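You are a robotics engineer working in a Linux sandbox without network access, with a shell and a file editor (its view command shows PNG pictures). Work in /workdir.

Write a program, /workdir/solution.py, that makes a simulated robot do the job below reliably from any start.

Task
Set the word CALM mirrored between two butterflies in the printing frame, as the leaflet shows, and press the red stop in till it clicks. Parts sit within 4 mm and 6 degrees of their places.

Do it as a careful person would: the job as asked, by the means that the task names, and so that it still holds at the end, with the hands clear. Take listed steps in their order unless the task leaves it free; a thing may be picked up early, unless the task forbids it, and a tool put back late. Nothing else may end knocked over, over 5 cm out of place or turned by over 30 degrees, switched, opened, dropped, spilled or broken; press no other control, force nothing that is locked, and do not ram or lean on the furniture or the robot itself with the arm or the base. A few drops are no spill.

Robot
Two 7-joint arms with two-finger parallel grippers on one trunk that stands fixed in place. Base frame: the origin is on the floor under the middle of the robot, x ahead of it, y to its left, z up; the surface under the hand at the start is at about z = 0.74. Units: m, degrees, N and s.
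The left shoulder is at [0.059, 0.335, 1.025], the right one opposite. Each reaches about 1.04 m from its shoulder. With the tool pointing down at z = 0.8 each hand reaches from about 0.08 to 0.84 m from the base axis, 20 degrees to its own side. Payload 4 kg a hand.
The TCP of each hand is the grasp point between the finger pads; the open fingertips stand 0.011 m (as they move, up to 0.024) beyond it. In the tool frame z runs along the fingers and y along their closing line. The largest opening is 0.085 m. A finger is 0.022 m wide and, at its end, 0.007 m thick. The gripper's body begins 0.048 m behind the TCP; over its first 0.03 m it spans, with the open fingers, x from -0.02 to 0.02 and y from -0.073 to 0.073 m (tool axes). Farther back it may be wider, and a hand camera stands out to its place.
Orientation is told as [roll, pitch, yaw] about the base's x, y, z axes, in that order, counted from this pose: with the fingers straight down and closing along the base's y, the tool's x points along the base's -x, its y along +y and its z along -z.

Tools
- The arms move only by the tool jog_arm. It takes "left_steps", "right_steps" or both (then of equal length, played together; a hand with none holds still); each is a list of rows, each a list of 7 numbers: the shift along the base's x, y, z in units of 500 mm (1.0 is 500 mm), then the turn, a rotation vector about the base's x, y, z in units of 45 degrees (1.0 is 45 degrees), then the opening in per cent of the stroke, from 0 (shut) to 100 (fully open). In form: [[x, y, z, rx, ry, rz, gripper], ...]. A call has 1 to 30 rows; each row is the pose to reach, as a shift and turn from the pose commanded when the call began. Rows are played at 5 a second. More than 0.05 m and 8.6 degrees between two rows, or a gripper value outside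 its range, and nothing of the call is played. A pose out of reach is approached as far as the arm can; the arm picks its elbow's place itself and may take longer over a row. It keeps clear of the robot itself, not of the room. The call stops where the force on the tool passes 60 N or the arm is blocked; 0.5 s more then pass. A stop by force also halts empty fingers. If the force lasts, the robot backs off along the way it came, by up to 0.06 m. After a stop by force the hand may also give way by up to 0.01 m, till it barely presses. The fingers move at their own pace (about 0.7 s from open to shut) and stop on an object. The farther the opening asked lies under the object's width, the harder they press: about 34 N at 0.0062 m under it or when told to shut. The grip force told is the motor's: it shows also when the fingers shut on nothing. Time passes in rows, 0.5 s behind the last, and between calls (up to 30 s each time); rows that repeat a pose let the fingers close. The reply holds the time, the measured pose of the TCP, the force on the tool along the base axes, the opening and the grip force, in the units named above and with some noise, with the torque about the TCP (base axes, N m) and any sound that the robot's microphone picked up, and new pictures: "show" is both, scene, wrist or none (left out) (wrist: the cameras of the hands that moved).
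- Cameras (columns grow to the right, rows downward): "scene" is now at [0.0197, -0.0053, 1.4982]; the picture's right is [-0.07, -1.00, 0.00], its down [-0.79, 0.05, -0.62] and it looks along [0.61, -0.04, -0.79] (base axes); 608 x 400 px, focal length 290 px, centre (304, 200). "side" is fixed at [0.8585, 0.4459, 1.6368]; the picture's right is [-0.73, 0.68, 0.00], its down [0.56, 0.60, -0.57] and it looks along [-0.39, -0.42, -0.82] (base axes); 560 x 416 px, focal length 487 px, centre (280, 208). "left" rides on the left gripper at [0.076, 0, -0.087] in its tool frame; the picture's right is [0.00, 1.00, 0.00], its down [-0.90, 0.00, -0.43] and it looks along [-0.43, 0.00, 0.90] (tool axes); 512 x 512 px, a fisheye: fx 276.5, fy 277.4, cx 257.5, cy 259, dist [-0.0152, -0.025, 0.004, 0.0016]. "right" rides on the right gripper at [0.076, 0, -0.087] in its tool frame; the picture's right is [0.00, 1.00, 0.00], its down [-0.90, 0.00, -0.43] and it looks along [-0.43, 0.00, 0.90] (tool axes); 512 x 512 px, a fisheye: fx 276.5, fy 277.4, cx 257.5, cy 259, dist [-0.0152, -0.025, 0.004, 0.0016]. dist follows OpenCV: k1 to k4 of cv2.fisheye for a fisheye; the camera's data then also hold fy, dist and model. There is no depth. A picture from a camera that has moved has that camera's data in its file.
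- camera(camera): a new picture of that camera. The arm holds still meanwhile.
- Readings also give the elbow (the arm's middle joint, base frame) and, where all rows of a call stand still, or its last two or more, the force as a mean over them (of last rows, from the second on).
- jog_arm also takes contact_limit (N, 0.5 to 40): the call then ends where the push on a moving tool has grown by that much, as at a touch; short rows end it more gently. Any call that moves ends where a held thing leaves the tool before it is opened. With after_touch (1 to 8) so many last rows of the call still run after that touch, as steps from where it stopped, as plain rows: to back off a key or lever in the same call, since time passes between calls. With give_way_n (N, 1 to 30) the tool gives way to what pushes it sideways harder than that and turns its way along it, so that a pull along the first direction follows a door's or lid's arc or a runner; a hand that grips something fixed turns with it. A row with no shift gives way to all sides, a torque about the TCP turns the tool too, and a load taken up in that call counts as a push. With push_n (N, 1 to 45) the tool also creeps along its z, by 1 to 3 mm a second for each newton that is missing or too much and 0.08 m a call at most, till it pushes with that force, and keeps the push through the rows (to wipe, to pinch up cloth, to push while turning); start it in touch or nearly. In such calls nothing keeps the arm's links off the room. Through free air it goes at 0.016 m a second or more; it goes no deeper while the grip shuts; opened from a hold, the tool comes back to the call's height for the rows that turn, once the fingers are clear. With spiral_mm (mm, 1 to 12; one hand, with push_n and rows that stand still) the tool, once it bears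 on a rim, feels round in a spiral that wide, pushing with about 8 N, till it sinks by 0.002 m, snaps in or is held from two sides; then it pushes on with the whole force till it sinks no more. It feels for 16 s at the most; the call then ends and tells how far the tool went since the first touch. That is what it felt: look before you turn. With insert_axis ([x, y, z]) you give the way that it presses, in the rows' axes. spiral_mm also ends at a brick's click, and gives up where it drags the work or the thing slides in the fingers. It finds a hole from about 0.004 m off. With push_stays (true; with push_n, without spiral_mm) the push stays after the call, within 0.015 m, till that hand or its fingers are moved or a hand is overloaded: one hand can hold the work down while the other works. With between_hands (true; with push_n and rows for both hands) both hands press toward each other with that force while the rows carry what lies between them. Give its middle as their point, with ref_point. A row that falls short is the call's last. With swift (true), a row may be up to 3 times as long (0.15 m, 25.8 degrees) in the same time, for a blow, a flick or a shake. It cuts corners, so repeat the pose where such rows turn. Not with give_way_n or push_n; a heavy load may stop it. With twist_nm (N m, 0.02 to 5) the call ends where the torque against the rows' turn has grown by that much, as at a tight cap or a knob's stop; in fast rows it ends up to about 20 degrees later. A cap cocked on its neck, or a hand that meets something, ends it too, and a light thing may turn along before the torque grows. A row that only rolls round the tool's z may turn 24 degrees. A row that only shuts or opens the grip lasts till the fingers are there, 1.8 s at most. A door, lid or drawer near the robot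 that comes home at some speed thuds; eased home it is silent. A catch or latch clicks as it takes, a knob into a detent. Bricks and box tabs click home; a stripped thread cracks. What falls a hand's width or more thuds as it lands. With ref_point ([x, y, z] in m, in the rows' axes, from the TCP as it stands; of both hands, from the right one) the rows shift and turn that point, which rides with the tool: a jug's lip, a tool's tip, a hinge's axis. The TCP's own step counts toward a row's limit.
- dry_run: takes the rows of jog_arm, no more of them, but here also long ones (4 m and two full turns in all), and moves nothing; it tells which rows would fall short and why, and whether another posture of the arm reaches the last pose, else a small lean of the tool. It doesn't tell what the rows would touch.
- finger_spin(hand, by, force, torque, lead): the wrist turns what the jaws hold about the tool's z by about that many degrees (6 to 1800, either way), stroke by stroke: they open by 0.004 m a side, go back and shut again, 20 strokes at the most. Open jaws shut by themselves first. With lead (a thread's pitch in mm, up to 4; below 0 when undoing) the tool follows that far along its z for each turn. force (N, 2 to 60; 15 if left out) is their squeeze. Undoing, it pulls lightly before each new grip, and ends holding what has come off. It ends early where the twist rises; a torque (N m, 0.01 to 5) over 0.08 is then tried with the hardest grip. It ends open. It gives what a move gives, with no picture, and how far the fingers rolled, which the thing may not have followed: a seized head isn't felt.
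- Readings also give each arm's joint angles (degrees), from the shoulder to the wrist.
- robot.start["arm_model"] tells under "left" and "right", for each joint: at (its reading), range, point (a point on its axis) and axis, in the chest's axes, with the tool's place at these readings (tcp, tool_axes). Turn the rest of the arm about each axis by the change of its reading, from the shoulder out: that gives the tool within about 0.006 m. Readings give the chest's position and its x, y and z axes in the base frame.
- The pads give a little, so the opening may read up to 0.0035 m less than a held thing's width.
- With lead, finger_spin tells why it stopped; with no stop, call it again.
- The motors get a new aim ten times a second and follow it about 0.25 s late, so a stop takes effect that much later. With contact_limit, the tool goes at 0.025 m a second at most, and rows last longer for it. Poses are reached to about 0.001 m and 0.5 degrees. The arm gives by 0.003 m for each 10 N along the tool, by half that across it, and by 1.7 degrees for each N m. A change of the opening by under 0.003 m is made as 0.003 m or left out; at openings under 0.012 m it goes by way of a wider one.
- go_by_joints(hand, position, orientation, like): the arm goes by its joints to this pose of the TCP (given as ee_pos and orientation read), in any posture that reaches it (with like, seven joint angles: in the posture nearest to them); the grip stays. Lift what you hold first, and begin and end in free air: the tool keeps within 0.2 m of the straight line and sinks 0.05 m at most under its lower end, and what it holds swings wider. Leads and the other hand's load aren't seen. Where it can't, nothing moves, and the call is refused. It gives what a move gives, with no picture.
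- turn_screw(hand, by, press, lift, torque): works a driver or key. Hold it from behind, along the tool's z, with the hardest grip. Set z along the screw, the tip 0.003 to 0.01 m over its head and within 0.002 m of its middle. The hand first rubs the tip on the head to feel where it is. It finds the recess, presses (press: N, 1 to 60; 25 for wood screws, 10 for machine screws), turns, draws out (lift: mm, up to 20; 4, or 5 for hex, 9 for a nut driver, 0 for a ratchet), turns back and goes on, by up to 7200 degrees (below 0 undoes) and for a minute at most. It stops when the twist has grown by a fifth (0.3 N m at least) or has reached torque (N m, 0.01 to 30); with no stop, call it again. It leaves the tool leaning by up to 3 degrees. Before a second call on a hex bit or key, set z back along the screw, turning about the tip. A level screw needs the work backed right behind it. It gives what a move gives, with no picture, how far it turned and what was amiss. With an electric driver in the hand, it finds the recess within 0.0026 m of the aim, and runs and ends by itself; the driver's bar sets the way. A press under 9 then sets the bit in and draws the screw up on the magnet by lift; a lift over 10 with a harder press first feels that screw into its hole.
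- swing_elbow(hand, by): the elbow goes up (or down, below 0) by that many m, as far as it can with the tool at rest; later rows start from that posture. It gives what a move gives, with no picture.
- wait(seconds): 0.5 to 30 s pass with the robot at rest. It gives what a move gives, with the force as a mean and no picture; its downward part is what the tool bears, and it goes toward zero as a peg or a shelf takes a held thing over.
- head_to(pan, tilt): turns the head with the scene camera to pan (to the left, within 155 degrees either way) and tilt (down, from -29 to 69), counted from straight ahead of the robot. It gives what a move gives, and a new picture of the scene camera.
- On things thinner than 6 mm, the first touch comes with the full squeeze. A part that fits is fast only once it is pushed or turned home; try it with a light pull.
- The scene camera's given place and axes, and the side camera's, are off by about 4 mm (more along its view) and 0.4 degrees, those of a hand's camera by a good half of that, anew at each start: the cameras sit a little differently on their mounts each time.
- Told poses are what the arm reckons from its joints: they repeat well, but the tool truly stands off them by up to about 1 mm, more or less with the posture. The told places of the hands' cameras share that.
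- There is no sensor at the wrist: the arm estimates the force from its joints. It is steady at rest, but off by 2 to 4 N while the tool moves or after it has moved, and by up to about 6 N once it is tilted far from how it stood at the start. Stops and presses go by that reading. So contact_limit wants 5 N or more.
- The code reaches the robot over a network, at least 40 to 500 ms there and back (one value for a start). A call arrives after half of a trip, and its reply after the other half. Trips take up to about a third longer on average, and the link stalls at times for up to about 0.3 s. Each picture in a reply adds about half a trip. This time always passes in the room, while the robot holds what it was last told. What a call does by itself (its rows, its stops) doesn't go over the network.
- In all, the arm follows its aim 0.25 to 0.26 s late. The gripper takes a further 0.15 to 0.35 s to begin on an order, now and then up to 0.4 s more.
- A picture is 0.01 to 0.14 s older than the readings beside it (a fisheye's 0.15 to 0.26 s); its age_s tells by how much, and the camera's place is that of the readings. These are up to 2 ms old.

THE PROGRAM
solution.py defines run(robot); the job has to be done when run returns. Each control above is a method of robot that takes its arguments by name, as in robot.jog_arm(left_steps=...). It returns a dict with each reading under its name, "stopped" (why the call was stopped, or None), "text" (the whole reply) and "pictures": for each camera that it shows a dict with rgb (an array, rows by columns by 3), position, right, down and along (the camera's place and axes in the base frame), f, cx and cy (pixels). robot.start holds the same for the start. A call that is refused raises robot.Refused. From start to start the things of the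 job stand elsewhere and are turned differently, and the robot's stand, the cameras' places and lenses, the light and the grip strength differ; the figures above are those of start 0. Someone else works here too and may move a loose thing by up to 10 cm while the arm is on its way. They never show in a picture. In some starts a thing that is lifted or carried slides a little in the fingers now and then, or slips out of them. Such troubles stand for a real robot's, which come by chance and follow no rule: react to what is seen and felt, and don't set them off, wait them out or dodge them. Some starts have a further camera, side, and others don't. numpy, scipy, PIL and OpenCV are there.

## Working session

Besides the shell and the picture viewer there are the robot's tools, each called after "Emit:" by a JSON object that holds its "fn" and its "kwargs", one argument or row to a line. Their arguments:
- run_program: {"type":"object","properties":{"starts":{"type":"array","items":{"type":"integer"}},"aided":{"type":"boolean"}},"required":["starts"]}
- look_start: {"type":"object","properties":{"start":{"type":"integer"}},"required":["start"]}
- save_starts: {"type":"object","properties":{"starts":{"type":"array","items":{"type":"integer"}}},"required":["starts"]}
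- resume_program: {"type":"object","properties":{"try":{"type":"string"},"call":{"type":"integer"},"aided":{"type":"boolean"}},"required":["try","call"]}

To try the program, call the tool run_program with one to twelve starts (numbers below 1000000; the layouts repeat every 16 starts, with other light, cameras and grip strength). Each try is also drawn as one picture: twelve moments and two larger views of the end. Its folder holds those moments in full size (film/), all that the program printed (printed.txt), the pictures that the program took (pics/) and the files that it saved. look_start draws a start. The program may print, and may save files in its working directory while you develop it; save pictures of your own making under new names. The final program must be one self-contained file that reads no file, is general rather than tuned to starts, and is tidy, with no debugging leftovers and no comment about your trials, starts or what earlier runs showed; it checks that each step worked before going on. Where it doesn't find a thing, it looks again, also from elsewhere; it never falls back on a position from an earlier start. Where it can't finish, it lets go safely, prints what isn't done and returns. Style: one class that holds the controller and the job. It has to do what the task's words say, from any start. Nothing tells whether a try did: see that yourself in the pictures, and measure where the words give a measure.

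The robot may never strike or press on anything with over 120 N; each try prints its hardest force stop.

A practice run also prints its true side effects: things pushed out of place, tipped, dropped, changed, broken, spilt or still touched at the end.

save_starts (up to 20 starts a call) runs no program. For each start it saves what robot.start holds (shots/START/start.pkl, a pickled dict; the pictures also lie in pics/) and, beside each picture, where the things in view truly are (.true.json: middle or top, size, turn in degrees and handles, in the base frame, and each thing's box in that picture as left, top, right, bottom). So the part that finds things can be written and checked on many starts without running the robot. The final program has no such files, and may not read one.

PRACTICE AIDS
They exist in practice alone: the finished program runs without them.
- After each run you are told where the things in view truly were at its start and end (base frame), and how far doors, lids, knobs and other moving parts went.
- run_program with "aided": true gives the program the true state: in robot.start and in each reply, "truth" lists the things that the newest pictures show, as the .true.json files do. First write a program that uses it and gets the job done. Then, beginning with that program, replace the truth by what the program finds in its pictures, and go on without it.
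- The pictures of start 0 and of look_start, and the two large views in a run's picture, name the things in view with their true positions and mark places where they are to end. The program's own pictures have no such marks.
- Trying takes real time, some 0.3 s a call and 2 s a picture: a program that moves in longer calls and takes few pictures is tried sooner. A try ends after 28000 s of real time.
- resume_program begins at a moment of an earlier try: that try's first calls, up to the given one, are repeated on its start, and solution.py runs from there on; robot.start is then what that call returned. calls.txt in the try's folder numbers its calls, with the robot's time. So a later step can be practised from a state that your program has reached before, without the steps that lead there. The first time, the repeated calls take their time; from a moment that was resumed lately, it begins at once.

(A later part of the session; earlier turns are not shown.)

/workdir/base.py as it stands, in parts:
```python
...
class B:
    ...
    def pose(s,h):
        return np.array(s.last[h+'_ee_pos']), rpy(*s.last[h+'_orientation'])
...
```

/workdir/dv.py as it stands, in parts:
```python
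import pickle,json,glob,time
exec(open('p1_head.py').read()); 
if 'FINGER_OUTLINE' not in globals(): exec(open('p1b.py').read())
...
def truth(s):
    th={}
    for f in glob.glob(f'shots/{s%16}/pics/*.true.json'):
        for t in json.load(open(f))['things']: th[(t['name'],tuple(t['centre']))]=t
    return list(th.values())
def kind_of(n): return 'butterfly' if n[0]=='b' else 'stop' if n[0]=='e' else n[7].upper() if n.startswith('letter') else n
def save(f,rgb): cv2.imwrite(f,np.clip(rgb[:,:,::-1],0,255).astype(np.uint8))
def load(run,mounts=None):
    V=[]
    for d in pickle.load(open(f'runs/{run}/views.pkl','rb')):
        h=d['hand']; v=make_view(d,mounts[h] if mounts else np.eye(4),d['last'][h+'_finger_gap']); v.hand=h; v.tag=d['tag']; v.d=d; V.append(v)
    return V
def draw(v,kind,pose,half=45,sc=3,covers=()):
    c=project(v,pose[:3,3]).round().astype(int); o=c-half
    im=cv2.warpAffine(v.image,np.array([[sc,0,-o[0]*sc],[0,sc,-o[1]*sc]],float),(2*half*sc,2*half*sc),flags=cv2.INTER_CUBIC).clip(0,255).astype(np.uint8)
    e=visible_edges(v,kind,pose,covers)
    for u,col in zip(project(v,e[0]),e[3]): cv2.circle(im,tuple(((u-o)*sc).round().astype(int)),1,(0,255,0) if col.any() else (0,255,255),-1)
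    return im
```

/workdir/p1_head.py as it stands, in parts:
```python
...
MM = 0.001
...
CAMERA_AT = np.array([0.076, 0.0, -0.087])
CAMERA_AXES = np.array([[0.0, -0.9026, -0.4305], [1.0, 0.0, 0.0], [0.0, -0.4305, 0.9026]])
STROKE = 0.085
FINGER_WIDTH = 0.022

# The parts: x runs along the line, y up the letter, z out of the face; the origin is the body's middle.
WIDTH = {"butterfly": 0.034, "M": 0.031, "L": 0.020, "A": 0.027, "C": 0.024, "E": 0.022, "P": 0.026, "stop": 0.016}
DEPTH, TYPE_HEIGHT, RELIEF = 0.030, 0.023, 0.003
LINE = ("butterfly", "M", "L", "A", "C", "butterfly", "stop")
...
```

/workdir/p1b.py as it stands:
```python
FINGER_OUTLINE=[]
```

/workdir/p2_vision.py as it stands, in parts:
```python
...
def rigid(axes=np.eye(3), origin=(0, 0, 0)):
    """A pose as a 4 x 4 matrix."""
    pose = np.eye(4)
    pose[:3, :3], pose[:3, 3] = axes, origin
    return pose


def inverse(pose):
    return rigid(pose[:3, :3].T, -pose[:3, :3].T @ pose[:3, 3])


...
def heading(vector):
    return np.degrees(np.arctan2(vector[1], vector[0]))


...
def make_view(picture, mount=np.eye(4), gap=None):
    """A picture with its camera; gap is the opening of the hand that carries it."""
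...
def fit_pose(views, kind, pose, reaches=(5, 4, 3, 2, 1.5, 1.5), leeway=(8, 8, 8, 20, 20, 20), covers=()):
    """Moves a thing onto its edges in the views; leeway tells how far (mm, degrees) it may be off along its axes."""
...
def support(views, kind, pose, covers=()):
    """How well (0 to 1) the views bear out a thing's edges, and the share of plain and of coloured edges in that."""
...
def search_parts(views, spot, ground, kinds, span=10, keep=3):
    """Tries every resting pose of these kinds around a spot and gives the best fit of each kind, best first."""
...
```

```bash
cd /workdir; python3 - <<'E'
s=open('p1_head.py').read()
s=s.replace("FINGER_WIDTH = 0.022\n","""FINGER_WIDTH = 0.022
# Outline of one open fingertip as its hand's camera sees it (mm, tool axes): from, to, outward.
FINGER_OUTLINE = [((9.1, 44.0, 10.7), (9.1, 48.0, 10.7), (1, 0, 0)), ((6.0, 42.7, 10.7), (-7.0, 42.7, 10.7), (0, -1, 0)),
                  ((-11.0, 43.0, 7.0), (-11.0, 43.0, -16.0), (0, -1, 0)), ((11.0, 49.5, 7.5), (11.0, 49.6, 2.5), (0, 1, 0))]
""")
open('p1_head.py','w').write(s)
E
cat >> p2_vision.py <<'E'


def fit_mount(pictures):
    """How a hand's camera sits off its told place, from the open fingertips in its pictures, and their support."""
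    views = [make_view(picture) for picture in pictures]
    for view in views:
        view.pose = rigid(CAMERA_AXES, CAMERA_AT)
    starts = [rigid(origin=shift * MM) for shift in np.vstack([np.zeros(3), 3 * CAMERA_AXES.T, -3 * CAMERA_AXES.T])]
    fits = [fit_pose(views, "fingers", start, (12, 8, 5, 3, 2, 1.5), (6, 6, 6, 0.05, 0.05, 0.2)) for start in starts]
    scores = [support(views, "fingers", fit).all for fit in fits]
    return inverse(fits[np.argmax(scores)] @ views[0].pose if False else views[0].pose) @ inverse(fits[np.argmax(scores)]) @ views[0].pose, max(scores)
E
python3 - <<'E'
s=open('/workdir/p2_vision.py').read()
s=s.replace("inverse(fits[np.argmax(scores)] @ views[0].pose if False else views[0].pose) @ inverse(fits[np.argmax(scores)]) @ views[0].pose","inverse(fits[np.argmax(scores)] @ views[0].pose) @ views[0].pose")
open('/workdir/p2_vision.py','w').write(s)
E
cat >> dv.py <<'E'
def loadcal(run):
    D=pickle.load(open(f'runs/{run}/views.pkl','rb'))
    ms={h:fit_mount([d for d in D if d['hand']==h and d['last'][h+'_finger_gap']>0.084][:4])[0] for h in {d['hand'] for d in D}}
    return load(run,ms)
def desc(f): 
    R=f.pose[:3,:3]; return f"{f.kind} {f.score:.2f}{'*' if f.read else ''} {f.pose[:3,3]*1000} yaw {heading(R[:,0]):.1f} tilt {np.degrees(np.arccos(np.clip(R[2,2],-1,1))):.0f}"
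E
cat > t8.py <<'E'
from dv import *
import sys
mode=sys.argv[1]; ims=[]
for s in (0,14,2,11):
    V=loadcal(f'004_start{s}')
    for t in truth(s):
        if t['size'][0]>0.05: continue
        c=np.array(t['centre']); h='left' if c[1]>0 else 'right'
        if s==11 and 'letter l' in t['name'] and mode=='close': c=np.array([.7,-.452,.752])
        vs=[v for v in V if v.hand==h and v.tag==(t['name'] if mode=='close' else 'survey')]
        t0=time.time(); F=search_parts(vs,c+[0.005,-0.004,0],0.743,list(WIDTH)); f=F[0]
        R=f.pose[:3,:3]; cc=f.pose[:3,3]+(R[:,2]*RELIEF/2 if f.kind!='stop' else 0)
        print(s,kind_of(t['name']),'OK ' if f.kind==kind_of(t['name']) else 'BAD',f.kind,f"{f.score:.2f}",f.read,'err',(cc-c)*1000,'yaw',round((heading(R[:,0])-t['yaw']+180)%360-180,1),'tilt',round(np.degrees(np.arccos(R[2,2]))),t['tilt'],'| 2nd',F[1].kind,round(F[1].score,2),F[1].read,round(time.time()-t0,1))
        ims.append(np.hstack([draw(v,f.kind,f.pose,45 if mode=='close' else 30,2 if mode=='close' else 3) for v in vs]))
while len(ims)%4: ims.append(ims[0]*0)
save('v/a.png',np.vstack([np.hstack(ims[i:i+4]) for i in range(0,len(ims),4)]))
E
python3 t8.py close
```

```text
0 butterfly OK  butterfly 0.83 True err [-0.1   0.89 -0.5 ] yaw -0.4 tilt 19 18 | 2nd M 0.57 False 1.1
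0 M OK  M 0.85 True err [-0.1   0.7  -0.56] yaw 0.6 tilt 1 0 | 2nd L 0.59 False 0.8
0 L OK  L 0.85 True err [ 0.79 -0.4  -0.48] yaw 0.1 tilt 0 0 | 2nd E 0.58 False 1.0
0 A OK  A 0.81 True err [-0.68  0.04 -0.24] yaw 0.2 tilt 22 22 | 2nd P 0.61 False 0.9
0 C OK  C 0.86 True err [ 0.03  0.77 -0.54] yaw 0.1 tilt 0 0 | 2nd E 0.55 False 0.9
0 butterfly OK  butterfly 0.84 True err [ 0.89 -0.46 -0.94] yaw 0.2 tilt 0 0 | 2nd E 0.59 False 0.9
0 stop OK  stop 0.75 True err [ 0.59  0.2  -2.09] yaw -96.9 tilt 90 90 | 2nd E 0.45 False 0.8
0 E OK  E 0.85 True err [-0.31  0.77 -0.07] yaw -0.2 tilt 1 0 | 2nd L 0.6 False 0.9
0 P OK  P 0.85 True err [ 0.36  0.22 -0.72] yaw 0.0 tilt 0 0 | 2nd L 0.61 False 1.0
14 butterfly OK  butterfly 0.87 True err [-0.11 -0.01 -1.19] yaw -0.2 tilt 0 0 | 2nd P 0.55 False 0.8
14 M OK  M 0.83 True err [-0.5   0.28 -0.43] yaw 0.5 tilt 0 0 | 2nd A 0.53 False 0.8
14 L OK  L 0.84 True err [-0.97  0.58  0.38] yaw -0.2 tilt 1 0 | 2nd P 0.6 False 0.9
14 A OK  A 0.87 True err [-0.83 -0.13 -0.97] yaw -0.0 tilt 1 0 | 2nd P 0.55 False 0.9
14 C BAD A 0.67 False err [-0.6   0.01 -2.52] yaw 31.2 tilt 92 90 | 2nd P 0.6 False 0.9
14 butterfly OK  butterfly 0.84 True err [-0.75  0.12 -0.87] yaw 0.2 tilt 0 0 | 2nd M 0.55 False 0.9
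14 stop OK  stop 0.71 True err [-0.8   0.69 -1.44] yaw -178.9 tilt 85 85 | 2nd C 0.47 False 0.9
14 P OK  P 0.84 True err [-0.35  0.28 -1.09] yaw -0.4 tilt 1 0 | 2nd L 0.59 False 1.0
14 E OK  E 0.86 True err [-0.43  0.6  -0.68] yaw -0.3 tilt 0 0 | 2nd L 0.64 False 1.0
2 butterfly OK  butterfly 0.83 True err [ 0.94 -0.46  0.38] yaw -0.4 tilt 0 0 | 2nd P 0.56 False 0.9
2 M OK  M 0.80 True err [ 0.58 -0.39  0.11] yaw -0.2 tilt 1 0 | 2nd P 0.54 False 1.0
2 L OK  L 0.83 True err [-1.16 -1.17 -1.16] yaw 0.1 tilt 1 0 | 2nd stop 0.58 True 0.8
2 A OK  A 0.85 True err [-0.04 -1.14 -0.11] yaw -0.5 tilt 1 0 | 2nd P 0.59 False 0.9
2 C OK  C 0.84 True err [-0.78 -1.75 -0.9 ] yaw 0.3 tilt 1 0 | 2nd L 0.56 False 0.9
2 butterfly OK  butterfly 0.82 True err [-0.62 -1.49 -1.99] yaw 0.6 tilt 0 0 | 2nd M 0.51 False 0.9
2 stop OK  stop 0.68 True err [-0.64 -1.64 -1.89] yaw 9.4 tilt 95 90 | 2nd L 0.5 False 1.0
2 E OK  E 0.80 True err [ 0.49 -0.55 -0.09] yaw 0.7 tilt 1 0 | 2nd L 0.62 False 1.0
2 P OK  P 0.83 True err [-0.74 -1.79 -1.05] yaw -0.7 tilt 1 0 | 2nd C 0.59 False 0.8
11 butterfly OK  butterfly 0.88 True err [ 0.01 -0.09 -0.27] yaw -0.2 tilt 1 0 | 2nd P 0.59 False 1.0
11 M OK  M 0.85 True err [-0.24 -0.21  0.16] yaw -0.2 tilt 13 13 | 2nd C 0.54 False 0.9
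11 L OK  L 0.80 True err [-0.35 -0.82 -1.4 ] yaw -3.7 tilt 0 17 | 2nd E 0.5 False 1.1
11 A OK  A 0.88 True err [-0.06 -0.27 -0.1 ] yaw -0.8 tilt 0 0 | 2nd P 0.6 False 1.0
11 C OK  C 0.85 True err [-0.51 -0.34 -1.7 ] yaw -0.2 tilt 1 0 | 2nd E 0.56 False 0.9
11 butterfly OK  butterfly 0.84 True err [-0.21 -0.19 -1.75] yaw -0.1 tilt 0 0 | 2nd P 0.53 False 0.6
11 stop OK  stop 0.74 True err [-0.45 -0.76 -2.5 ] yaw 86.0 tilt 90 90 | 2nd E 0.43 False 0.6
11 E OK  E 0.83 True err [-0.05  0.51  0.05] yaw 0.2 tilt 0 0 | 2nd L 0.62 False 0.6
11 P OK  P 0.83 True err [-0.45 -0.78 -1.8 ] yaw 0.6 tilt 0 0 | 2nd L 0.61 False 0.6
```

```bash
cd /workdir && ls -la && cat p1_head.py
```

```text
total 136
drwxr-xr-x  7 agent agent  4096 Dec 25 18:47 .
drwxr-xr-x 22 root  root   4096 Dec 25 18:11 ..
-rw-r--r--  1 agent agent  2135 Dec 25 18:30 base.py
-rw-r--r--  1 agent agent  1051 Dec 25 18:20 camlib.py
-rw-r--r--  1 agent agent   328 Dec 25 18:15 dump.py
-rw-r--r--  1 agent agent  1778 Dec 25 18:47 dv.py
-rw-r--r--  1 agent agent  3520 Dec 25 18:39 fitframe.py
-rw-r--r--  1 agent agent   783 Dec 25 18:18 mont.py
-rw-r--r--  1 agent agent   973 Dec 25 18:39 mounts.pkl
-rw-r--r--  1 agent agent  3954 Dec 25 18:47 p1_head.py
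-rw-r--r--  1 agent agent    18 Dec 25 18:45 p1b.py
-rw-r--r--  1 agent agent 24905 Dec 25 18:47 p2_vision.py
drwxr-xr-x  2 agent agent  4096 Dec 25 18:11 pics
drwxr-xr-x 10 agent agent  4096 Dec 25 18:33 runs
drwxr-xr-x 18 agent agent  4096 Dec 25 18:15 shots
-rw-r--r--  1 agent agent  3411 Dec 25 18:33 solution.py
drwxr-xr-x  3 agent agent  4096 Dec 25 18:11 start0
-rw-r--r--  1 agent agent   918 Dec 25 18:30 t1.py
-rw-r--r--  1 agent agent   471 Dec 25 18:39 t2.py
-rw-r--r--  1 agent agent  2645 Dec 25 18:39 t3.py
-rw-r--r--  1 agent agent   505 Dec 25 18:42 t4.py
-rw-r--r--  1 agent agent   877 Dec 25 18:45 t5.py
-rw-r--r--  1 agent agent  2098 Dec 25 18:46 t6.py
-rw-r--r--  1 agent agent   334 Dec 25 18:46 t7.py
-rw-r--r--  1 agent agent  1142 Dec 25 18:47 t8.py
drwxr-xr-x  2 agent agent  4096 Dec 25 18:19 v
-rw-r--r--  1 agent agent  1798 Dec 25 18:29 vis0.py
-rw-r--r--  1 agent agent   356 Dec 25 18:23 x14.pkl
"""Sets CALM, mirrored, between two butterflies in the printing frame and presses the red stop in.

Every thing is found by fitting its known shape to the edges in the hand cameras' pictures.
A part that lies on its side, or that no hand can take straight to its place, is first set
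down upright on a bare spot of the table.  Units: metres and degrees, unless marked as mm.
"""
import itertools
from functools import lru_cache
from types import SimpleNamespace as Record

import cv2
import numpy as np
from scipy import ndimage, sparse

MM = 0.001
X, Y, Z = np.eye(3)

# The robot.
SIDE = {"left": 1, "right": -1}
TOOL_DOWN = np.diag([-1.0, 1.0, -1.0])
CAMERA_AT = np.array([0.076, 0.0, -0.087])
CAMERA_AXES = np.array([[0.0, -0.9026, -0.4305], [1.0, 0.0, 0.0], [0.0, -0.4305, 0.9026]])
STROKE = 0.085
FINGER_WIDTH = 0.022
# Outline of one open fingertip as its hand's camera sees it (mm, tool axes): from, to, outward.
FINGER_OUTLINE = [((9.1, 44.0, 10.7), (9.1, 48.0, 10.7), (1, 0, 0)), ((6.0, 42.7, 10.7), (-7.0, 42.7, 10.7), (0, -1, 0)),
                  ((-11.0, 43.0, 7.0), (-11.0, 43.0, -16.0), (0, -1, 0)), ((11.0, 49.5, 7.5), (11.0, 49.6, 2.5), (0, 1, 0))]

# The parts: x runs along the line, y up the letter, z out of the face; the origin is the body's middle.
WIDTH = {"butterfly": 0.034, "M": 0.031, "L": 0.020, "A": 0.027, "C": 0.024, "E": 0.022, "P": 0.026, "stop": 0.016}
DEPTH, TYPE_HEIGHT, RELIEF = 0.030, 0.023, 0.003
LINE = ("butterfly", "M", "L", "A", "C", "butterfly", "stop")

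# The frame: the origin is the middle of its top, x runs toward the red mark, the label lies at -y.
FRAME_HALF = np.array([0.109, 0.040])
FRAME_HEIGHT = 0.020
SLOT_HALF = np.array([0.094, 0.0155])
SLOT_DEPTH = 0.009
LABEL = [(-45.2, -34.1), (45.2, -34.1), (45.2, -21.9), (-45.2, -21.9)]
MARK = [(78.7, -32.2), (93.3, -32.2), (86.0, -19.4)]
BOARD_HEIGHT = 0.006

# The leaflet: the origin is the middle of its lower edge, y runs away from the reader.
LEAFLET_HALF, LEAFLET_HEIGHT, LEAFLET_LEAN = 0.21, 0.265, 0.55


def arc(x, y, a, b, first, last, count):
    """Points on an ellipse."""
    return [(x + a * np.cos(t), y + b * np.sin(t)) for t in np.radians(np.linspace(first, last, count))]


def mirrored(half):
    """The closed outline of which one half is given."""
    return half + [(-x, y) for x, y in reversed(half) if x]


WING_EYE = [(10.9, 7.7), (9.3, 8.1), (7.6, 7.3), (6.5, 5.7), (6.5, 4.4), (8.0, 4.0), (9.7, 4.8), (10.9, 6.3)]
# The raised faces in mm: the outline, then its holes.
GLYPHS = {
    "butterfly": [mirrored([(0, -8.6), (1.6, -6.9), (3.8, -9.0), (6.2, -10.2), (7.9, -10.2), (9.2, -9.3), (9.9, -7.8),
                            (9.7, -6.0), (6.9, -1.2), (10.6, 1.1), (13.6, 4.5), (14.7, 7.0), (14.7, 9.0), (13.6, 10.7),
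                            (11.3, 11.6), (8.9, 11.3), (2.0, 7.6), (0, 9.2)]),
                  WING_EYE, [(-x, y) for x, y in WING_EYE]],
    "M": [mirrored([(0, -7.4), (9.1, 4.2), (9.1, -11.9), (13.3, -11.9), (13.3, 11.9), (9.3, 11.9), (0, -0.2)])],
    "L": [[(7.8, 11.9), (3.7, 11.9), (3.7, -7.7), (-7.7, -7.7), (-7.7, -11.9), (7.8, -11.9)]],
    "A": [mirrored([(4.6, -6.6), (6.8, -11.9), (11.1, -11.9), (2.2, 11.9)]), [(0, 5.2), (3.0, -2.3), (-3.0, -2.3)]],
    "C": [arc(-0.4, 0, 10.3, 11.9, -139, 139, 17) + arc(-0.4, 0, 6.1, 7.6, 142, -142, 13)],
    "E": [[(-8.8, 11.9), (-8.8, 7.7), (4.7, 7.7), (4.7, 2.1), (-6.8, 2.1), (-6.8, -2.1), (4.7, -2.1), (4.7, -7.7),
           (-8.8, -7.7), (-8.8, -11.9), (8.8, -11.9), (8.8, 11.9)]],
    "P": [arc(-0.8, 4.5, 9.9, 7.4, 90, 270, 11) + [(6.5, -2.9), (6.5, -11.9), (10.7, -11.9), (10.7, 11.9)],
          arc(-0.8, 4.5, 5.1, 3.2, 90, 270, 7) + [(6.4, 1.3), (6.4, 7.7)]],
}

# How the colour (r, g, b) changes across an edge, going outward; ANY takes every change.
ANY = (0.0, 0.0, 0.0)
INK_TO_WOOD = (1.0, 0.0, -0.6)
RED_TO_OTHER = (-1.0, 1.0, 0.0)
LABEL_TO_FRAME = (-0.5, -0.5, 0.0)
FRAME_TO_TABLE = (1.0, 0.0, -0.3)
DARK_TO_LIGHT = (0.4, 0.4, 0.2)
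```

```bash
cd /workdir && cat p2_vision.py
```

```text
# ---------------------------------------------------------------- geometry

def unit(v):
    return v / (np.linalg.norm(v, axis=-1, keepdims=True) + 1e-12)


def turn(vector):
    """The rotation matrix of a rotation vector in degrees."""
    return cv2.Rodrigues(np.radians(np.asarray(vector, float)))[0]


def turn_vector(matrix):
    return np.degrees(cv2.Rodrigues(np.ascontiguousarray(matrix))[0].ravel())


def rigid(axes=np.eye(3), origin=(0, 0, 0)):
    """A pose as a 4 x 4 matrix."""
    pose = np.eye(4)
    pose[:3, :3], pose[:3, 3] = axes, origin
    return pose


def inverse(pose):
    return rigid(pose[:3, :3].T, -pose[:3, :3].T @ pose[:3, 3])


def carry(pose, points):
    return points @ pose[:3, :3].T + pose[:3, 3]


def heading(vector):
    return np.degrees(np.arctan2(vector[1], vector[0]))


def grid(*axes):
    return np.stack(np.meshgrid(*axes, indexing="ij"), -1).reshape(-1, len(axes))


def half_size(kind):
    """Half the size of a part's body, without its raised face."""
    return np.array([WIDTH[kind], DEPTH, TYPE_HEIGHT - (RELIEF if kind in GLYPHS else 0)]) / 2


def box_distance(points, pose, half):
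    """How far points lie outside a box; negative inside."""
    over = np.abs(carry(inverse(pose), points)) - half
    return np.linalg.norm(np.maximum(over, 0), axis=-1) + np.minimum(over.max(-1), 0)


def tip_length(gap):
    """How far the fingertips stand beyond the TCP: they swing on links."""
    return np.sqrt(0.0571 ** 2 - (gap / 2 - 0.005) ** 2) - 0.0327


# ---------------------------------------------------------------- cameras

def make_view(picture, mount=np.eye(4), gap=None):
    """A picture with its camera; gap is the opening of the hand that carries it."""
    left, _, right = np.linalg.svd(np.array([picture["right"], picture["down"], picture["along"]]).T)
    told = rigid(left @ right, picture["position"])
    return Record(image=np.asarray(picture["rgb"], np.float32), pose=told @ mount, gap=gap,
                  tool=told @ inverse(rigid(CAMERA_AXES, CAMERA_AT)), dist=picture.get("dist"),
                  focal=np.array([picture["f"], picture.get("fy", picture["f"])]),
                  centre=np.array([picture["cx"], picture["cy"]]))


def project(view, points):
    local = carry(inverse(view.pose), points)
    if view.dist is None:
        return view.centre + view.focal * local[..., :2] / np.maximum(local[..., 2:], 1e-6)
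    radius = np.hypot(local[..., 0], local[..., 1]) + 1e-12
    angle = np.arctan2(radius, local[..., 2])
    bent = angle * np.polyval([*view.dist[::-1], 1.0], angle ** 2)
    return view.centre + view.focal * local[..., :2] * (bent / radius)[..., None]


def sample(image, pixels, mode=cv2.INTER_LINEAR):
    """The picture's values at a table of pixels."""
    return cv2.remap(image, pixels.astype(np.float32), None, mode, borderMode=cv2.BORDER_REPLICATE)


def in_sight(view, pixels):
    """Which pixels lie in the picture and are not covered by the camera's own hand."""
    if not hasattr(view, "open"):
        view.open = np.zeros(view.image.shape[:2], np.uint8)
        view.open[3:-3, 3:-3] = 1
        if view.gap is not None:
            lens = cv2.circle(np.zeros_like(view.open), tuple(view.centre.astype(int)), 268, 1, -1)
            view.open &= lens
            inner, tip = view.gap / 2 - 0.4 * MM, tip_length(view.gap)
            boxes = [grid((-0.0115, 0.0115), (inner, inner + 0.009), (tip - 0.04, tip + 0.5 * MM)),
                     grid((-0.009, 0.009), (inner + 0.007, inner + 0.017), (tip - 0.04, tip - 0.008)),
                     grid((-0.02, 0.02), (inner + 0.003, 0.085), (-0.06, tip - 0.034))]
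            for corners in boxes + [box * (1, -1, 1) for box in boxes]:
                outline = project(view, carry(view.tool, corners))
                cv2.fillConvexPoly(view.open, cv2.convexHull(outline.round().astype(np.int32)), 0)
            view.open[int(view.centre[1] + 0.5 * view.focal[1]):] = 0
    column = np.clip(pixels[..., 0].round().astype(int), 0, view.open.shape[1] - 1)
    row = np.clip(pixels[..., 1].round().astype(int), 0, view.open.shape[0] - 1)
    return view.open[row, column] > 0


def flatten(view, xs, ys, z):
    """The picture laid on a level plane, indexed by x and y, and where it is valid."""
    pixels = project(view, grid(xs, ys, [z])).reshape(len(xs), len(ys), 2)
    return sample(view.image, pixels), in_sight(view, pixels)


# ---------------------------------------------------------------- shapes

def trace(polygon, pitch, hole=False):
    """Points along a polygon given in mm, with their directions and outward normals."""
    corners = np.array(polygon, np.float32)
    if (cv2.contourArea(corners, oriented=True) > 0) == hole:
        corners = corners[::-1]
    corners = np.c_[corners * MM, np.zeros(len(corners))]
    sides = np.roll(corners, -1, 0) - corners
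    ends = np.r_[0, np.cumsum(np.linalg.norm(sides, axis=1))]
    at = np.arange(pitch / 2, ends[-1], pitch)
    index = np.searchsorted(ends, at) - 1
    along = unit(sides)[index]
    return corners[index] + along * (at - ends[index])[:, None], along, np.cross(along, Z)


@lru_cache(None)
def part_model(kind, pitch):
    """The edges of a part's body, and the outline and mask of its raised face."""
    rounding = (0.4 if kind in GLYPHS else 1.5) * MM
    half = half_size(kind) - rounding
    edges = []
    for axis, first, second in itertools.product(range(3), (-1, 1), (-1, 1)):
        along, one, other = np.eye(3)[axis], first * np.eye(3)[axis - 1], second * np.eye(3)[axis - 2]
        count = round(2 * half[axis] / pitch)
        edges += [((one + other + along * at) * half, along, one, other) for at in np.linspace(-1, 1, count + 2)[1:-1]]
    model = Record(rounding=rounding, edges=np.array(edges).transpose(1, 0, 2), top=half_size(kind)[2])
    if kind in GLYPHS:
        rings = [trace(ring, 0.7 * pitch, hole=i > 0) for i, ring in enumerate(GLYPHS[kind])]
        model.glyph = [np.vstack(arrays) for arrays in zip(*rings)]
        model.mask = cv2.fillPoly(np.zeros((201, 201), np.uint8),
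                                  [np.round((np.array(ring) * 5 + 100) * 16).astype(np.int32) for ring in GLYPHS[kind]], 1, shift=4)
    return model


def inked(model, points, slope):
    """Whether a ray from points on the body's top, rising with that slope, meets the raised face."""
    hit = False
    for height in (0, RELIEF / 3, 2 * RELIEF / 3, RELIEF):
        cell = np.clip((points[..., :2] + slope * height) * 5000 + 100.5, 0, 200).astype(int)
        hit = hit | (model.mask[cell[..., 1], cell[..., 0]] > 0)
    return hit


def part_edges(kind, eyes, pitch):
    """The edges of a part as seen from each of several eyes, all in the part's own axes."""
    model = part_model(kind, pitch)
    core, along, one, other = model.edges
    ray = unit(eyes[:, None] - core)
    facing = np.stack([(ray * one).sum(-1), (ray * other).sum(-1)])
    crease = facing.min(0) > 0
    across = unit(np.cross(along, ray))
    across *= np.sign((across * (one + other)).sum(-1, keepdims=True))
    points = core + model.rounding * np.where(crease[..., None], unit(one + other), across)
    seen = (facing.max(0) > 0) & (~crease | (facing.min(0) > 0.2))
    if kind not in GLYPHS:
        colour = np.where(crease[..., None], ANY, RED_TO_OTHER)
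        return Record(points=points, along=np.broadcast_to(along, points.shape), outward=across, colour=colour, seen=seen)
    slope = ray[..., :2] / np.maximum(ray[..., 2:], 0.05)
    seen &= ~((core[:, 2] > model.top - MM) & (ray[..., 2] > 0) & inked(model, points, slope))
    flat, tangent, normal = model.glyph
    ray = unit(eyes[:, None] - flat - Z * model.top)
    slope = ray[..., :2] / np.maximum(ray[..., 2:], 0.05)
    height = np.where((ray * normal).sum(-1, keepdims=True) > 0, 0, RELIEF)
    beside = (flat + normal * MM)[:, :2] - slope * height
    clear = (ray[..., 2] > 0.25) & ~inked(model, beside, slope)
    clear &= (np.abs(beside) < half_size(kind)[:2] + 0.5 * MM).all(-1)
    raised = flat + Z * (model.top + height)
    joined = np.concatenate([points, raised], 1)
    colour = np.vstack([np.tile(ANY, (len(core), 1)), np.tile(INK_TO_WOOD, (len(flat), 1))])
    return Record(points=joined, along=np.broadcast_to(np.vstack([along, tangent]), joined.shape),
                  outward=np.concatenate([across, np.broadcast_to(normal, raised.shape)], 1),
                  colour=np.broadcast_to(colour, joined.shape), seen=np.concatenate([seen, clear], 1))


def frame_edges(eye):
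    """The frame's label and mark, and the edges of its top that stand against the table."""
    rim = trace(grid((-1, 1), (-1, 1))[[0, 2, 3, 1]] * FRAME_HALF / MM, 4 * MM)
    keep = ((np.abs(rim[0][:, :2]) < FRAME_HALF - 8 * MM).any(1)) & ((unit(eye - rim[0]) * rim[2]).sum(1) < -0.03)
    pieces = [(trace(LABEL, 2 * MM), LABEL_TO_FRAME), (trace(MARK, 1.5 * MM), RED_TO_OTHER),
              ([array[keep] for array in rim], FRAME_TO_TABLE)]
    return [np.vstack(arrays) for arrays in zip(*[(*piece, np.tile(colour, (len(piece[0]), 1))) for piece, colour in pieces])]


def finger_edges():
    """The outline of the open fingertips as the hand's camera sees it, in the tool's axes."""
    lines = []
    for first, last, outward in FINGER_OUTLINE:
        points = np.linspace(first, last, 8) * MM
        for flip in ((1, 1, 1), (1, -1, 1)):
            lines += [(point * flip, unit(points[-1] - points[0]) * flip, np.multiply(outward, flip), DARK_TO_LIGHT) for point in points]
    return list(np.array(lines).transpose(1, 0, 2))


def visible_edges(view, kind, pose, covers=()):
    """A thing's edges that the view shows: points, directions, outward normals and colour changes."""
    eye = carry(inverse(pose), view.pose[:3, 3])
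    if kind == "fingers":
        points, along, outward, colour = finger_edges()
    elif kind == "frame":
        points, along, outward, colour = frame_edges(eye)
    else:
        edges = part_edges(kind, eye[None], 2 * MM)
        points, along, outward, colour = (a[edges.seen] for a in (edges.points, edges.along, edges.outward, edges.colour))
    points, along, outward = carry(pose, points), along @ pose[:3, :3].T, outward @ pose[:3, :3].T
    keep = in_sight(view, project(view, points)) | (kind == "fingers")
    for cover, half in covers:
        start = carry(inverse(cover), points)
        ray = carry(inverse(cover), view.pose[:3, 3]) - start + 1e-9
        ends = np.sort([(-half - start) / ray, (half - start) / ray], 0)
        keep &= np.maximum(ends[0].max(1), 0) >= ends[1].min(1)
    return points[keep], along[keep], outward[keep], colour[keep]


# ---------------------------------------------------------------- fitting

def measure_edges(view, points, along, outward, colour, reach):
    """Looks across each edge for the colour change: its offset in pixels, its strength, and the offset's slope in space."""
    pixels = project(view, points)
    slope = np.stack([(project(view, points + 1e-4 * axis) - pixels) / 1e-4 for axis in np.eye(3)], -1)
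    tangent = unit(np.einsum("nij,nj->ni", slope, along))
    normal = tangent[:, ::-1] * (-1, 1)
    normal *= np.where(np.einsum("ni,nij,nj->n", normal, slope, outward) < 0, -1, 1)[:, None]
    steps = np.arange(-reach - 1.5, reach + 1.51, 0.5)
    line = pixels[:, None] + normal[:, None] * steps[:, None]
    profile = sum(sample(view.image, line + k * tangent[:, None], cv2.INTER_CUBIC) for k in (-1, 0, 1)) / 3
    profile = ndimage.gaussian_filter1d(profile, 1.0, axis=1)
    change = (profile[:, 2:] - profile[:, :-2]) / (profile.mean((1, 2)) + 15)[:, None, None]
    plain = np.sqrt(change.mean(-1) ** 2 + 2 * (change[..., 0] - change[..., 2]) ** 2)
    strength = np.where(colour.any(1)[:, None], np.einsum("nsc,nc->ns", change, colour), plain)
    before, peak, after = strength[:, :-2], strength[:, 1:-1], strength[:, 2:]
    steps = steps[2:-2]
    merit = np.sqrt(np.maximum(peak, 0)) * (peak >= before) * (peak > after) * np.exp(-(steps / (reach + 0.5)) ** 2)
    rows, best = np.arange(len(points)), merit.argmax(1)
    before, peak, after = before[rows, best], peak[rows, best], after[rows, best]
    offset = steps[best] + 0.25 * np.clip((after - before) / np.maximum(2 * peak - before - after, 1e-6), -1, 1)
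    weight = (merit[rows, best] > 0) * peak ** 2 / (peak ** 2 + 0.03 ** 2)
    return offset, weight, np.einsum("ni,nij->nj", normal, slope)


def fit_pose(views, kind, pose, reaches=(5, 4, 3, 2, 1.5, 1.5), leeway=(8, 8, 8, 20, 20, 20), covers=()):
    """Moves a thing onto its edges in the views; leeway tells how far (mm, degrees) it may be off along its axes."""
    start, prior = pose, np.diag(1 / np.square(leeway))
    for reach in reaches:
        moved = inverse(start) @ pose
        matrix, vector = prior.copy(), -prior @ np.r_[moved[:3, 3] / MM, turn_vector(moved[:3, :3])]
        slopes, offsets, weights = [], [], []
        for view in views:
            edges = visible_edges(view, kind, pose, covers)
            if len(edges[0]):
                offset, weight, slope = measure_edges(view, *edges, reach)
                twist = np.cross(edges[0] - pose[:3, 3], slope)
                slopes.append(np.hstack([slope @ pose[:3, :3] * MM, np.radians(twist @ pose[:3, :3])]))
                offsets.append(offset)
                weights.append(weight * np.where(edges[3].any(1), 1.0, 0.5))
        if not slopes:
            break
        slopes, offsets, weights = np.vstack(slopes), np.concatenate(offsets), np.concatenate(weights)
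        step = np.zeros(6)
        for _ in range(4):
            robust = weights / (1 + ((offsets - slopes @ step) / (0.35 * reach)) ** 2)
            step = np.linalg.solve(matrix + slopes.T * robust @ slopes, vector + slopes.T * robust @ offsets)
        pose = pose @ rigid(turn(step[3:]), step[:3] * MM)
    return pose


def support(views, kind, pose, covers=()):
    """How well (0 to 1) the views bear out a thing's edges, and the share of plain and of coloured edges in that."""
    hits, coloured = [np.zeros(0)], [np.zeros(0, bool)]
    for view in views:
        edges = visible_edges(view, kind, pose, covers)
        if len(edges[0]):
            offset, weight, _ = measure_edges(view, *edges, 2)
            hits.append(weight * np.exp(-(offset / 1.1) ** 2))
            coloured.append(edges[3].any(1))
    hits, coloured = np.concatenate(hits), np.concatenate(coloured)
    return Record(all=hits.sum() / (len(hits) + 5), plain=hits[~coloured].sum() / ((~coloured).sum() + 3),
                  coloured=hits[coloured].sum() / (coloured.sum() + 3))


def face_match(view, kind, pose):
    """How well (-1 to 1) a block's face shows its glyph, and how squarely (0 to 1) the view sees that face."""
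    model, half = part_model(kind, 2 * MM), half_size(kind)
    points = grid(np.arange(-half[0] + MM, half[0] - 0.9 * MM, MM), np.arange(-half[1] + MM, half[1] - 0.9 * MM, MM), [half[2]])
    ray = unit(carry(inverse(pose), view.pose[:3, 3]) - points)
    pixels = project(view, carry(pose, points))
    keep = in_sight(view, pixels)
    if ray[:, 2].mean() < 0.3 or keep.mean() < 0.6:
        return 0.0, 0.0
    wood = ~inked(model, points, ray[:, :2] / ray[:, 2:])[keep]
    colour = np.log(sample(view.image, pixels[None, keep])[0] + 8)
    return correlation(wood * 1.0, colour[:, 0] - 0.65 * colour[:, 2]), ray[:, 2].mean()


def correlation(a, b):
    a, b = a - a.mean(), b - b.mean()
    return a @ b / np.sqrt((a @ a + 1e-6) * (b @ b + 0.03 ** 2 * len(b)))


def redness(view, point):
    colour = sample(view.image, project(view, point + grid((-3 * MM, 3 * MM), (-3 * MM, 3 * MM), [0]))[None])[0].mean(0)
    return np.log((colour[0] + 8) / (colour[1] + 8))


def judge(views, kind, pose, covers=()):
    """A part with a score (0 to 1) for how well it explains the views, and whether its glyph was read."""
    edges = support(views, kind, pose, covers)
    if kind not in GLYPHS:
        return Record(kind=kind, pose=pose, score=0.75 * edges.coloured + 0.25 * edges.plain, read=edges.coloured > 0.55)
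    matches, squarely = np.array([face_match(view, kind, pose) for view in views]).T
    weight = squarely ** 2
    if not weight.any():
        return Record(kind=kind, pose=pose, score=0.75 * edges.plain, read=False)
    glyph = matches @ weight / weight.sum()
    share = 0.7 * min(1.0, weight.sum() / 0.3)
    score = share * (0.7 * glyph + 0.3 * edges.coloured) + (1 - share) * edges.plain
    return Record(kind=kind, pose=pose, score=score, read=glyph > 0.68 and weight.sum() > 0.2)


# ---------------------------------------------------------------- searching

@lru_cache(None)
def resting_poses(kind):
    """The ways in which a part can lie: axes, and the height of its middle over the ground."""
    faces = [np.eye(3), turn(90 * X), turn(90 * Y)]
    if kind in GLYPHS:
        faces += [turn(-90 * X), turn(-90 * Y), turn(180 * X)]
    leans = [np.eye(3)] + [turn(18 * turn(a * Z) @ X) for a in range(0, 360, 60)]
    axes, heights = [], []
    for i, face in enumerate(faces):
        for lean in leans if i == 0 or kind not in GLYPHS else leans[:1]:
            for yaw in range(0, 360 if kind in GLYPHS else 180, 10):
                axes.append(lean @ turn(yaw * Z) @ face)
                heights.append(np.abs(face[2]) @ half_size(kind) + (RELIEF if face[2, 2] < -0.5 else 0))
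    return np.array(axes), np.array(heights)


def edge_maps(image, valid):
    """Unit gradients of a flattened picture: for plain edges (as doubled angles), for ink and for red."""
    logs = cv2.GaussianBlur(np.log(image + 8), (0, 0), 0.9)
    gx, gy = np.gradient(logs, axis=(0, 1))
    mix = np.array([[0.33, 0.33, 0.33], [1.3, 0, -1.3]], np.float32).T
    ax, ay = gx @ mix, gy @ mix
    energy = (ax ** 2 + ay ** 2).sum(-1) + 0.03 ** 2
    maps = [(ax ** 2 - ay ** 2).sum(-1) / energy, 2 * (ax * ay).sum(-1) / energy]
    for colour in (INK_TO_WOOD, RED_TO_OTHER):
        size = np.sqrt((gx @ colour) ** 2 + (gy @ colour) ** 2 + 0.05 ** 2)
        maps += [gx @ colour / size, gy @ colour / size]
    return np.array(maps, np.float32) * cv2.erode(valid.astype(np.uint8), np.ones((3, 3)))


def search_parts(views, spot, ground, kinds, span=10, keep=3):
    """Tries every resting pose of these kinds around a spot and gives the best fit of each kind, best first."""
    cell, radius = 1.5 * MM, 24
    centre, size, shifts = np.r_[spot[:2], ground + 0.012], 2 * radius + 1, 2 * span + 1
    steps = np.arange(-radius - span, radius + span + 1) * cell
    views = [view for view in views if in_sight(view, project(view, centre))]
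    stacks = []
    for view in views:
        maps = edge_maps(*flatten(view, centre[0] + steps, centre[1] + steps, centre[2]))
        stacks.append(np.lib.stride_tricks.sliding_window_view(maps, (shifts, shifts), (1, 2)).reshape(-1, shifts ** 2))
    found = []
    for kind in kinds if views else ():
        axes, heights = resting_poses(kind)
        origins = np.c_[np.zeros((len(axes), 2)), heights - 0.012]
        total = weight = 0
        for view, stack in zip(views, stacks):
            eye = view.pose[:3, 3] - centre
            edges = part_edges(kind, np.einsum("hji,hj->hi", axes, eye - origins), 4 * MM)
            points, along, outward = (a @ axes.transpose(0, 2, 1) for a in (edges.points, edges.along, edges.outward))
            ray = points + origins[:, None] - eye
            index = np.clip(np.round((eye - ray * eye[2] / ray[..., 2:])[..., :2] / cell) + radius, 0, size - 1).astype(int)
            normal = np.cross(along, ray)
            normal = unit(normal[..., :2] * np.sign((normal * outward).sum(-1, keepdims=True)))[edges.seen]
            coloured = edges.colour.any(-1)[edges.seen]
            doubled = np.c_[normal[:, 0] ** 2 - normal[:, 1] ** 2, 2 * normal[:, 0] * normal[:, 1]]
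            layer = np.where(coloured, 2 if kind in GLYPHS else 4, 0)[:, None] + (0, 1)
            columns = layer * size ** 2 + (index[edges.seen] @ (size, 1))[:, None]
            template = sparse.csr_matrix((np.where(coloured[:, None], normal, doubled).astype(np.float32).ravel(), columns.ravel(),
                                          np.r_[0, 2 * np.cumsum(edges.seen.sum(1))]), (len(axes), len(stack)))
            total = total + ndimage.maximum_filter((template @ stack).reshape(-1, shifts, shifts), (1, 2, 2))
            weight = weight + edges.seen.sum(1)
        total = total.reshape(len(axes), -1) / (weight[:, None] + 25 * len(views))
        merit, fits = total.max(1), []
        for _ in range(keep):
            best = merit.argmax()
            shift = (np.array(divmod(total[best].argmax(), shifts)) - span - 0.5) * cell
            pose = fit_pose(views, kind, rigid(axes[best], centre + origins[best] + np.r_[shift, 0]))
            fits.append(judge(views, kind, pose))
            merit[np.einsum("hij,ij->h", axes, axes[best]) > 2.85] = -1
        found.append(max(fits, key=lambda fit: fit.score))
    return sorted(found, key=lambda fit: -fit.score)


def scan_pattern(view, channel, points, values, yaws, xs, ys):
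    """Finds a pattern of light and dark points on a grid of level places and turns: its pose and correlation."""
    cell = xs[1] - xs[0]
    pad = int(np.linalg.norm(points[:, :2], axis=1).max() / cell) + 2
    layers = {}
    for z in np.unique(points[:, 2]):
        image, valid = flatten(view, xs[0] + np.arange(-pad, len(xs) + pad) * cell, ys[0] + np.arange(-pad, len(ys) + pad) * cell, z)
        shade = cv2.GaussianBlur(np.log(image[..., channel] + 25), (0, 0), 0.6)
        layers[z] = np.where(valid, shade, shade[valid].mean() if valid.any() else 0)
    values, best = unit(values - values.mean()).astype(np.float32), (-1.0, None)
    for yaw in yaws:
        product, total, squares = np.zeros((3, len(xs), len(ys)), np.float32)
        for (i, j, _), z, value in zip(np.round(points @ turn(yaw * Z).T / cell).astype(int) + pad, points[:, 2], values):
            window = layers[z][i:i + len(xs), j:j + len(ys)]
            product += value * window
            total += window
            squares += window * window
        score = product / np.sqrt(np.maximum(squares - total ** 2 / len(values), 0) + 0.1 ** 2 * len(values))
        i, j = np.unravel_index(score.argmax(), score.shape)
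        best = max(best, (float(score[i, j]), rigid(turn(yaw * Z), (xs[i], ys[j], 0))), key=lambda pair: pair[0])
    return best[1], best[0]


def scan_frame(view, table, xs, ys):
    """The frame's rough pose in one view: a dark body with a light label and mark, on a light table."""
    body = np.vstack([grid(np.linspace(-100, 100, 15), (22, 33)), grid((-100, -80, -60, 58, 70, 102), (-33, -22)),
                      grid((-102, 102), (-10, 0, 10))])
    light = np.vstack([grid(np.linspace(-41, 41, 12), [-28]), [(86, -28)] * 3])
    around = np.vstack([grid(np.linspace(-100, 100, 12), (-55, 55)), grid((-124, 124), (-30, -10, 10, 30))])
    points = np.vstack([body, light, around]) * MM
    values = np.r_[[0.0] * len(body), [1.0] * len(light), [0.8] * len(around)]
    pose, score = scan_pattern(view, 0, np.c_[points, np.full(len(points), table + FRAME_HEIGHT)], values, range(0, 360, 4), xs, ys)
    return rigid(origin=Z * (table + FRAME_HEIGHT)) @ pose, score


def scan_leaflet(view, table, xs, ys):
    """The leaflet's rough pose in one view: white margins round its dark pictures, over the table."""
    dark = np.vstack([grid(np.linspace(20, 180, 8), (20, 66)), [(-165, 45), (-165, 66), (-130, 72), (-40, 22), (-70, 20), (-45, 56)],
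                      grid((-180, -160, -140, -120), [208])])
    white = np.vstack([grid(np.linspace(-200, 200, 14), [4]), grid((-200, -188, -14, -4), (20, 45, 66)),
                       grid((-180, -160, -140, -120), (180, 245)), grid((120, 160, 195), [280])])
    below = grid(np.linspace(-200, 200, 14), [-12])
    flat = np.vstack([dark, white, below]) * MM
    rise = np.maximum(flat[:, 1], 0) / np.hypot(1, LEAFLET_LEAN)
    points = np.c_[flat[:, 0], rise * LEAFLET_LEAN + np.minimum(flat[:, 1], 0), table + rise]
    values = np.r_[[0.0] * len(dark), [1.0] * len(white), [0.6] * len(below)]
    pose, score = scan_pattern(view, 2, points, values, range(-136, -43, 2), xs, ys)
    return rigid(origin=Z * table) @ pose, score


def fit_mount(pictures):
    """How a hand's camera sits off its told place, from the open fingertips in its pictures, and their support."""
    views = [make_view(picture) for picture in pictures]
    for view in views:
        view.pose = rigid(CAMERA_AXES, CAMERA_AT)
    starts = [rigid(origin=shift * MM) for shift in np.vstack([np.zeros(3), 3 * CAMERA_AXES.T, -3 * CAMERA_AXES.T])]
    fits = [fit_pose(views, "fingers", start, (12, 8, 5, 3, 2, 1.5), (6, 6, 6, 0.05, 0.05, 0.2)) for start in starts]
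    scores = [support(views, "fingers", fit).all for fit in fits]
    return inverse(fits[np.argmax(scores)] @ views[0].pose) @ views[0].pose, max(scores)
```

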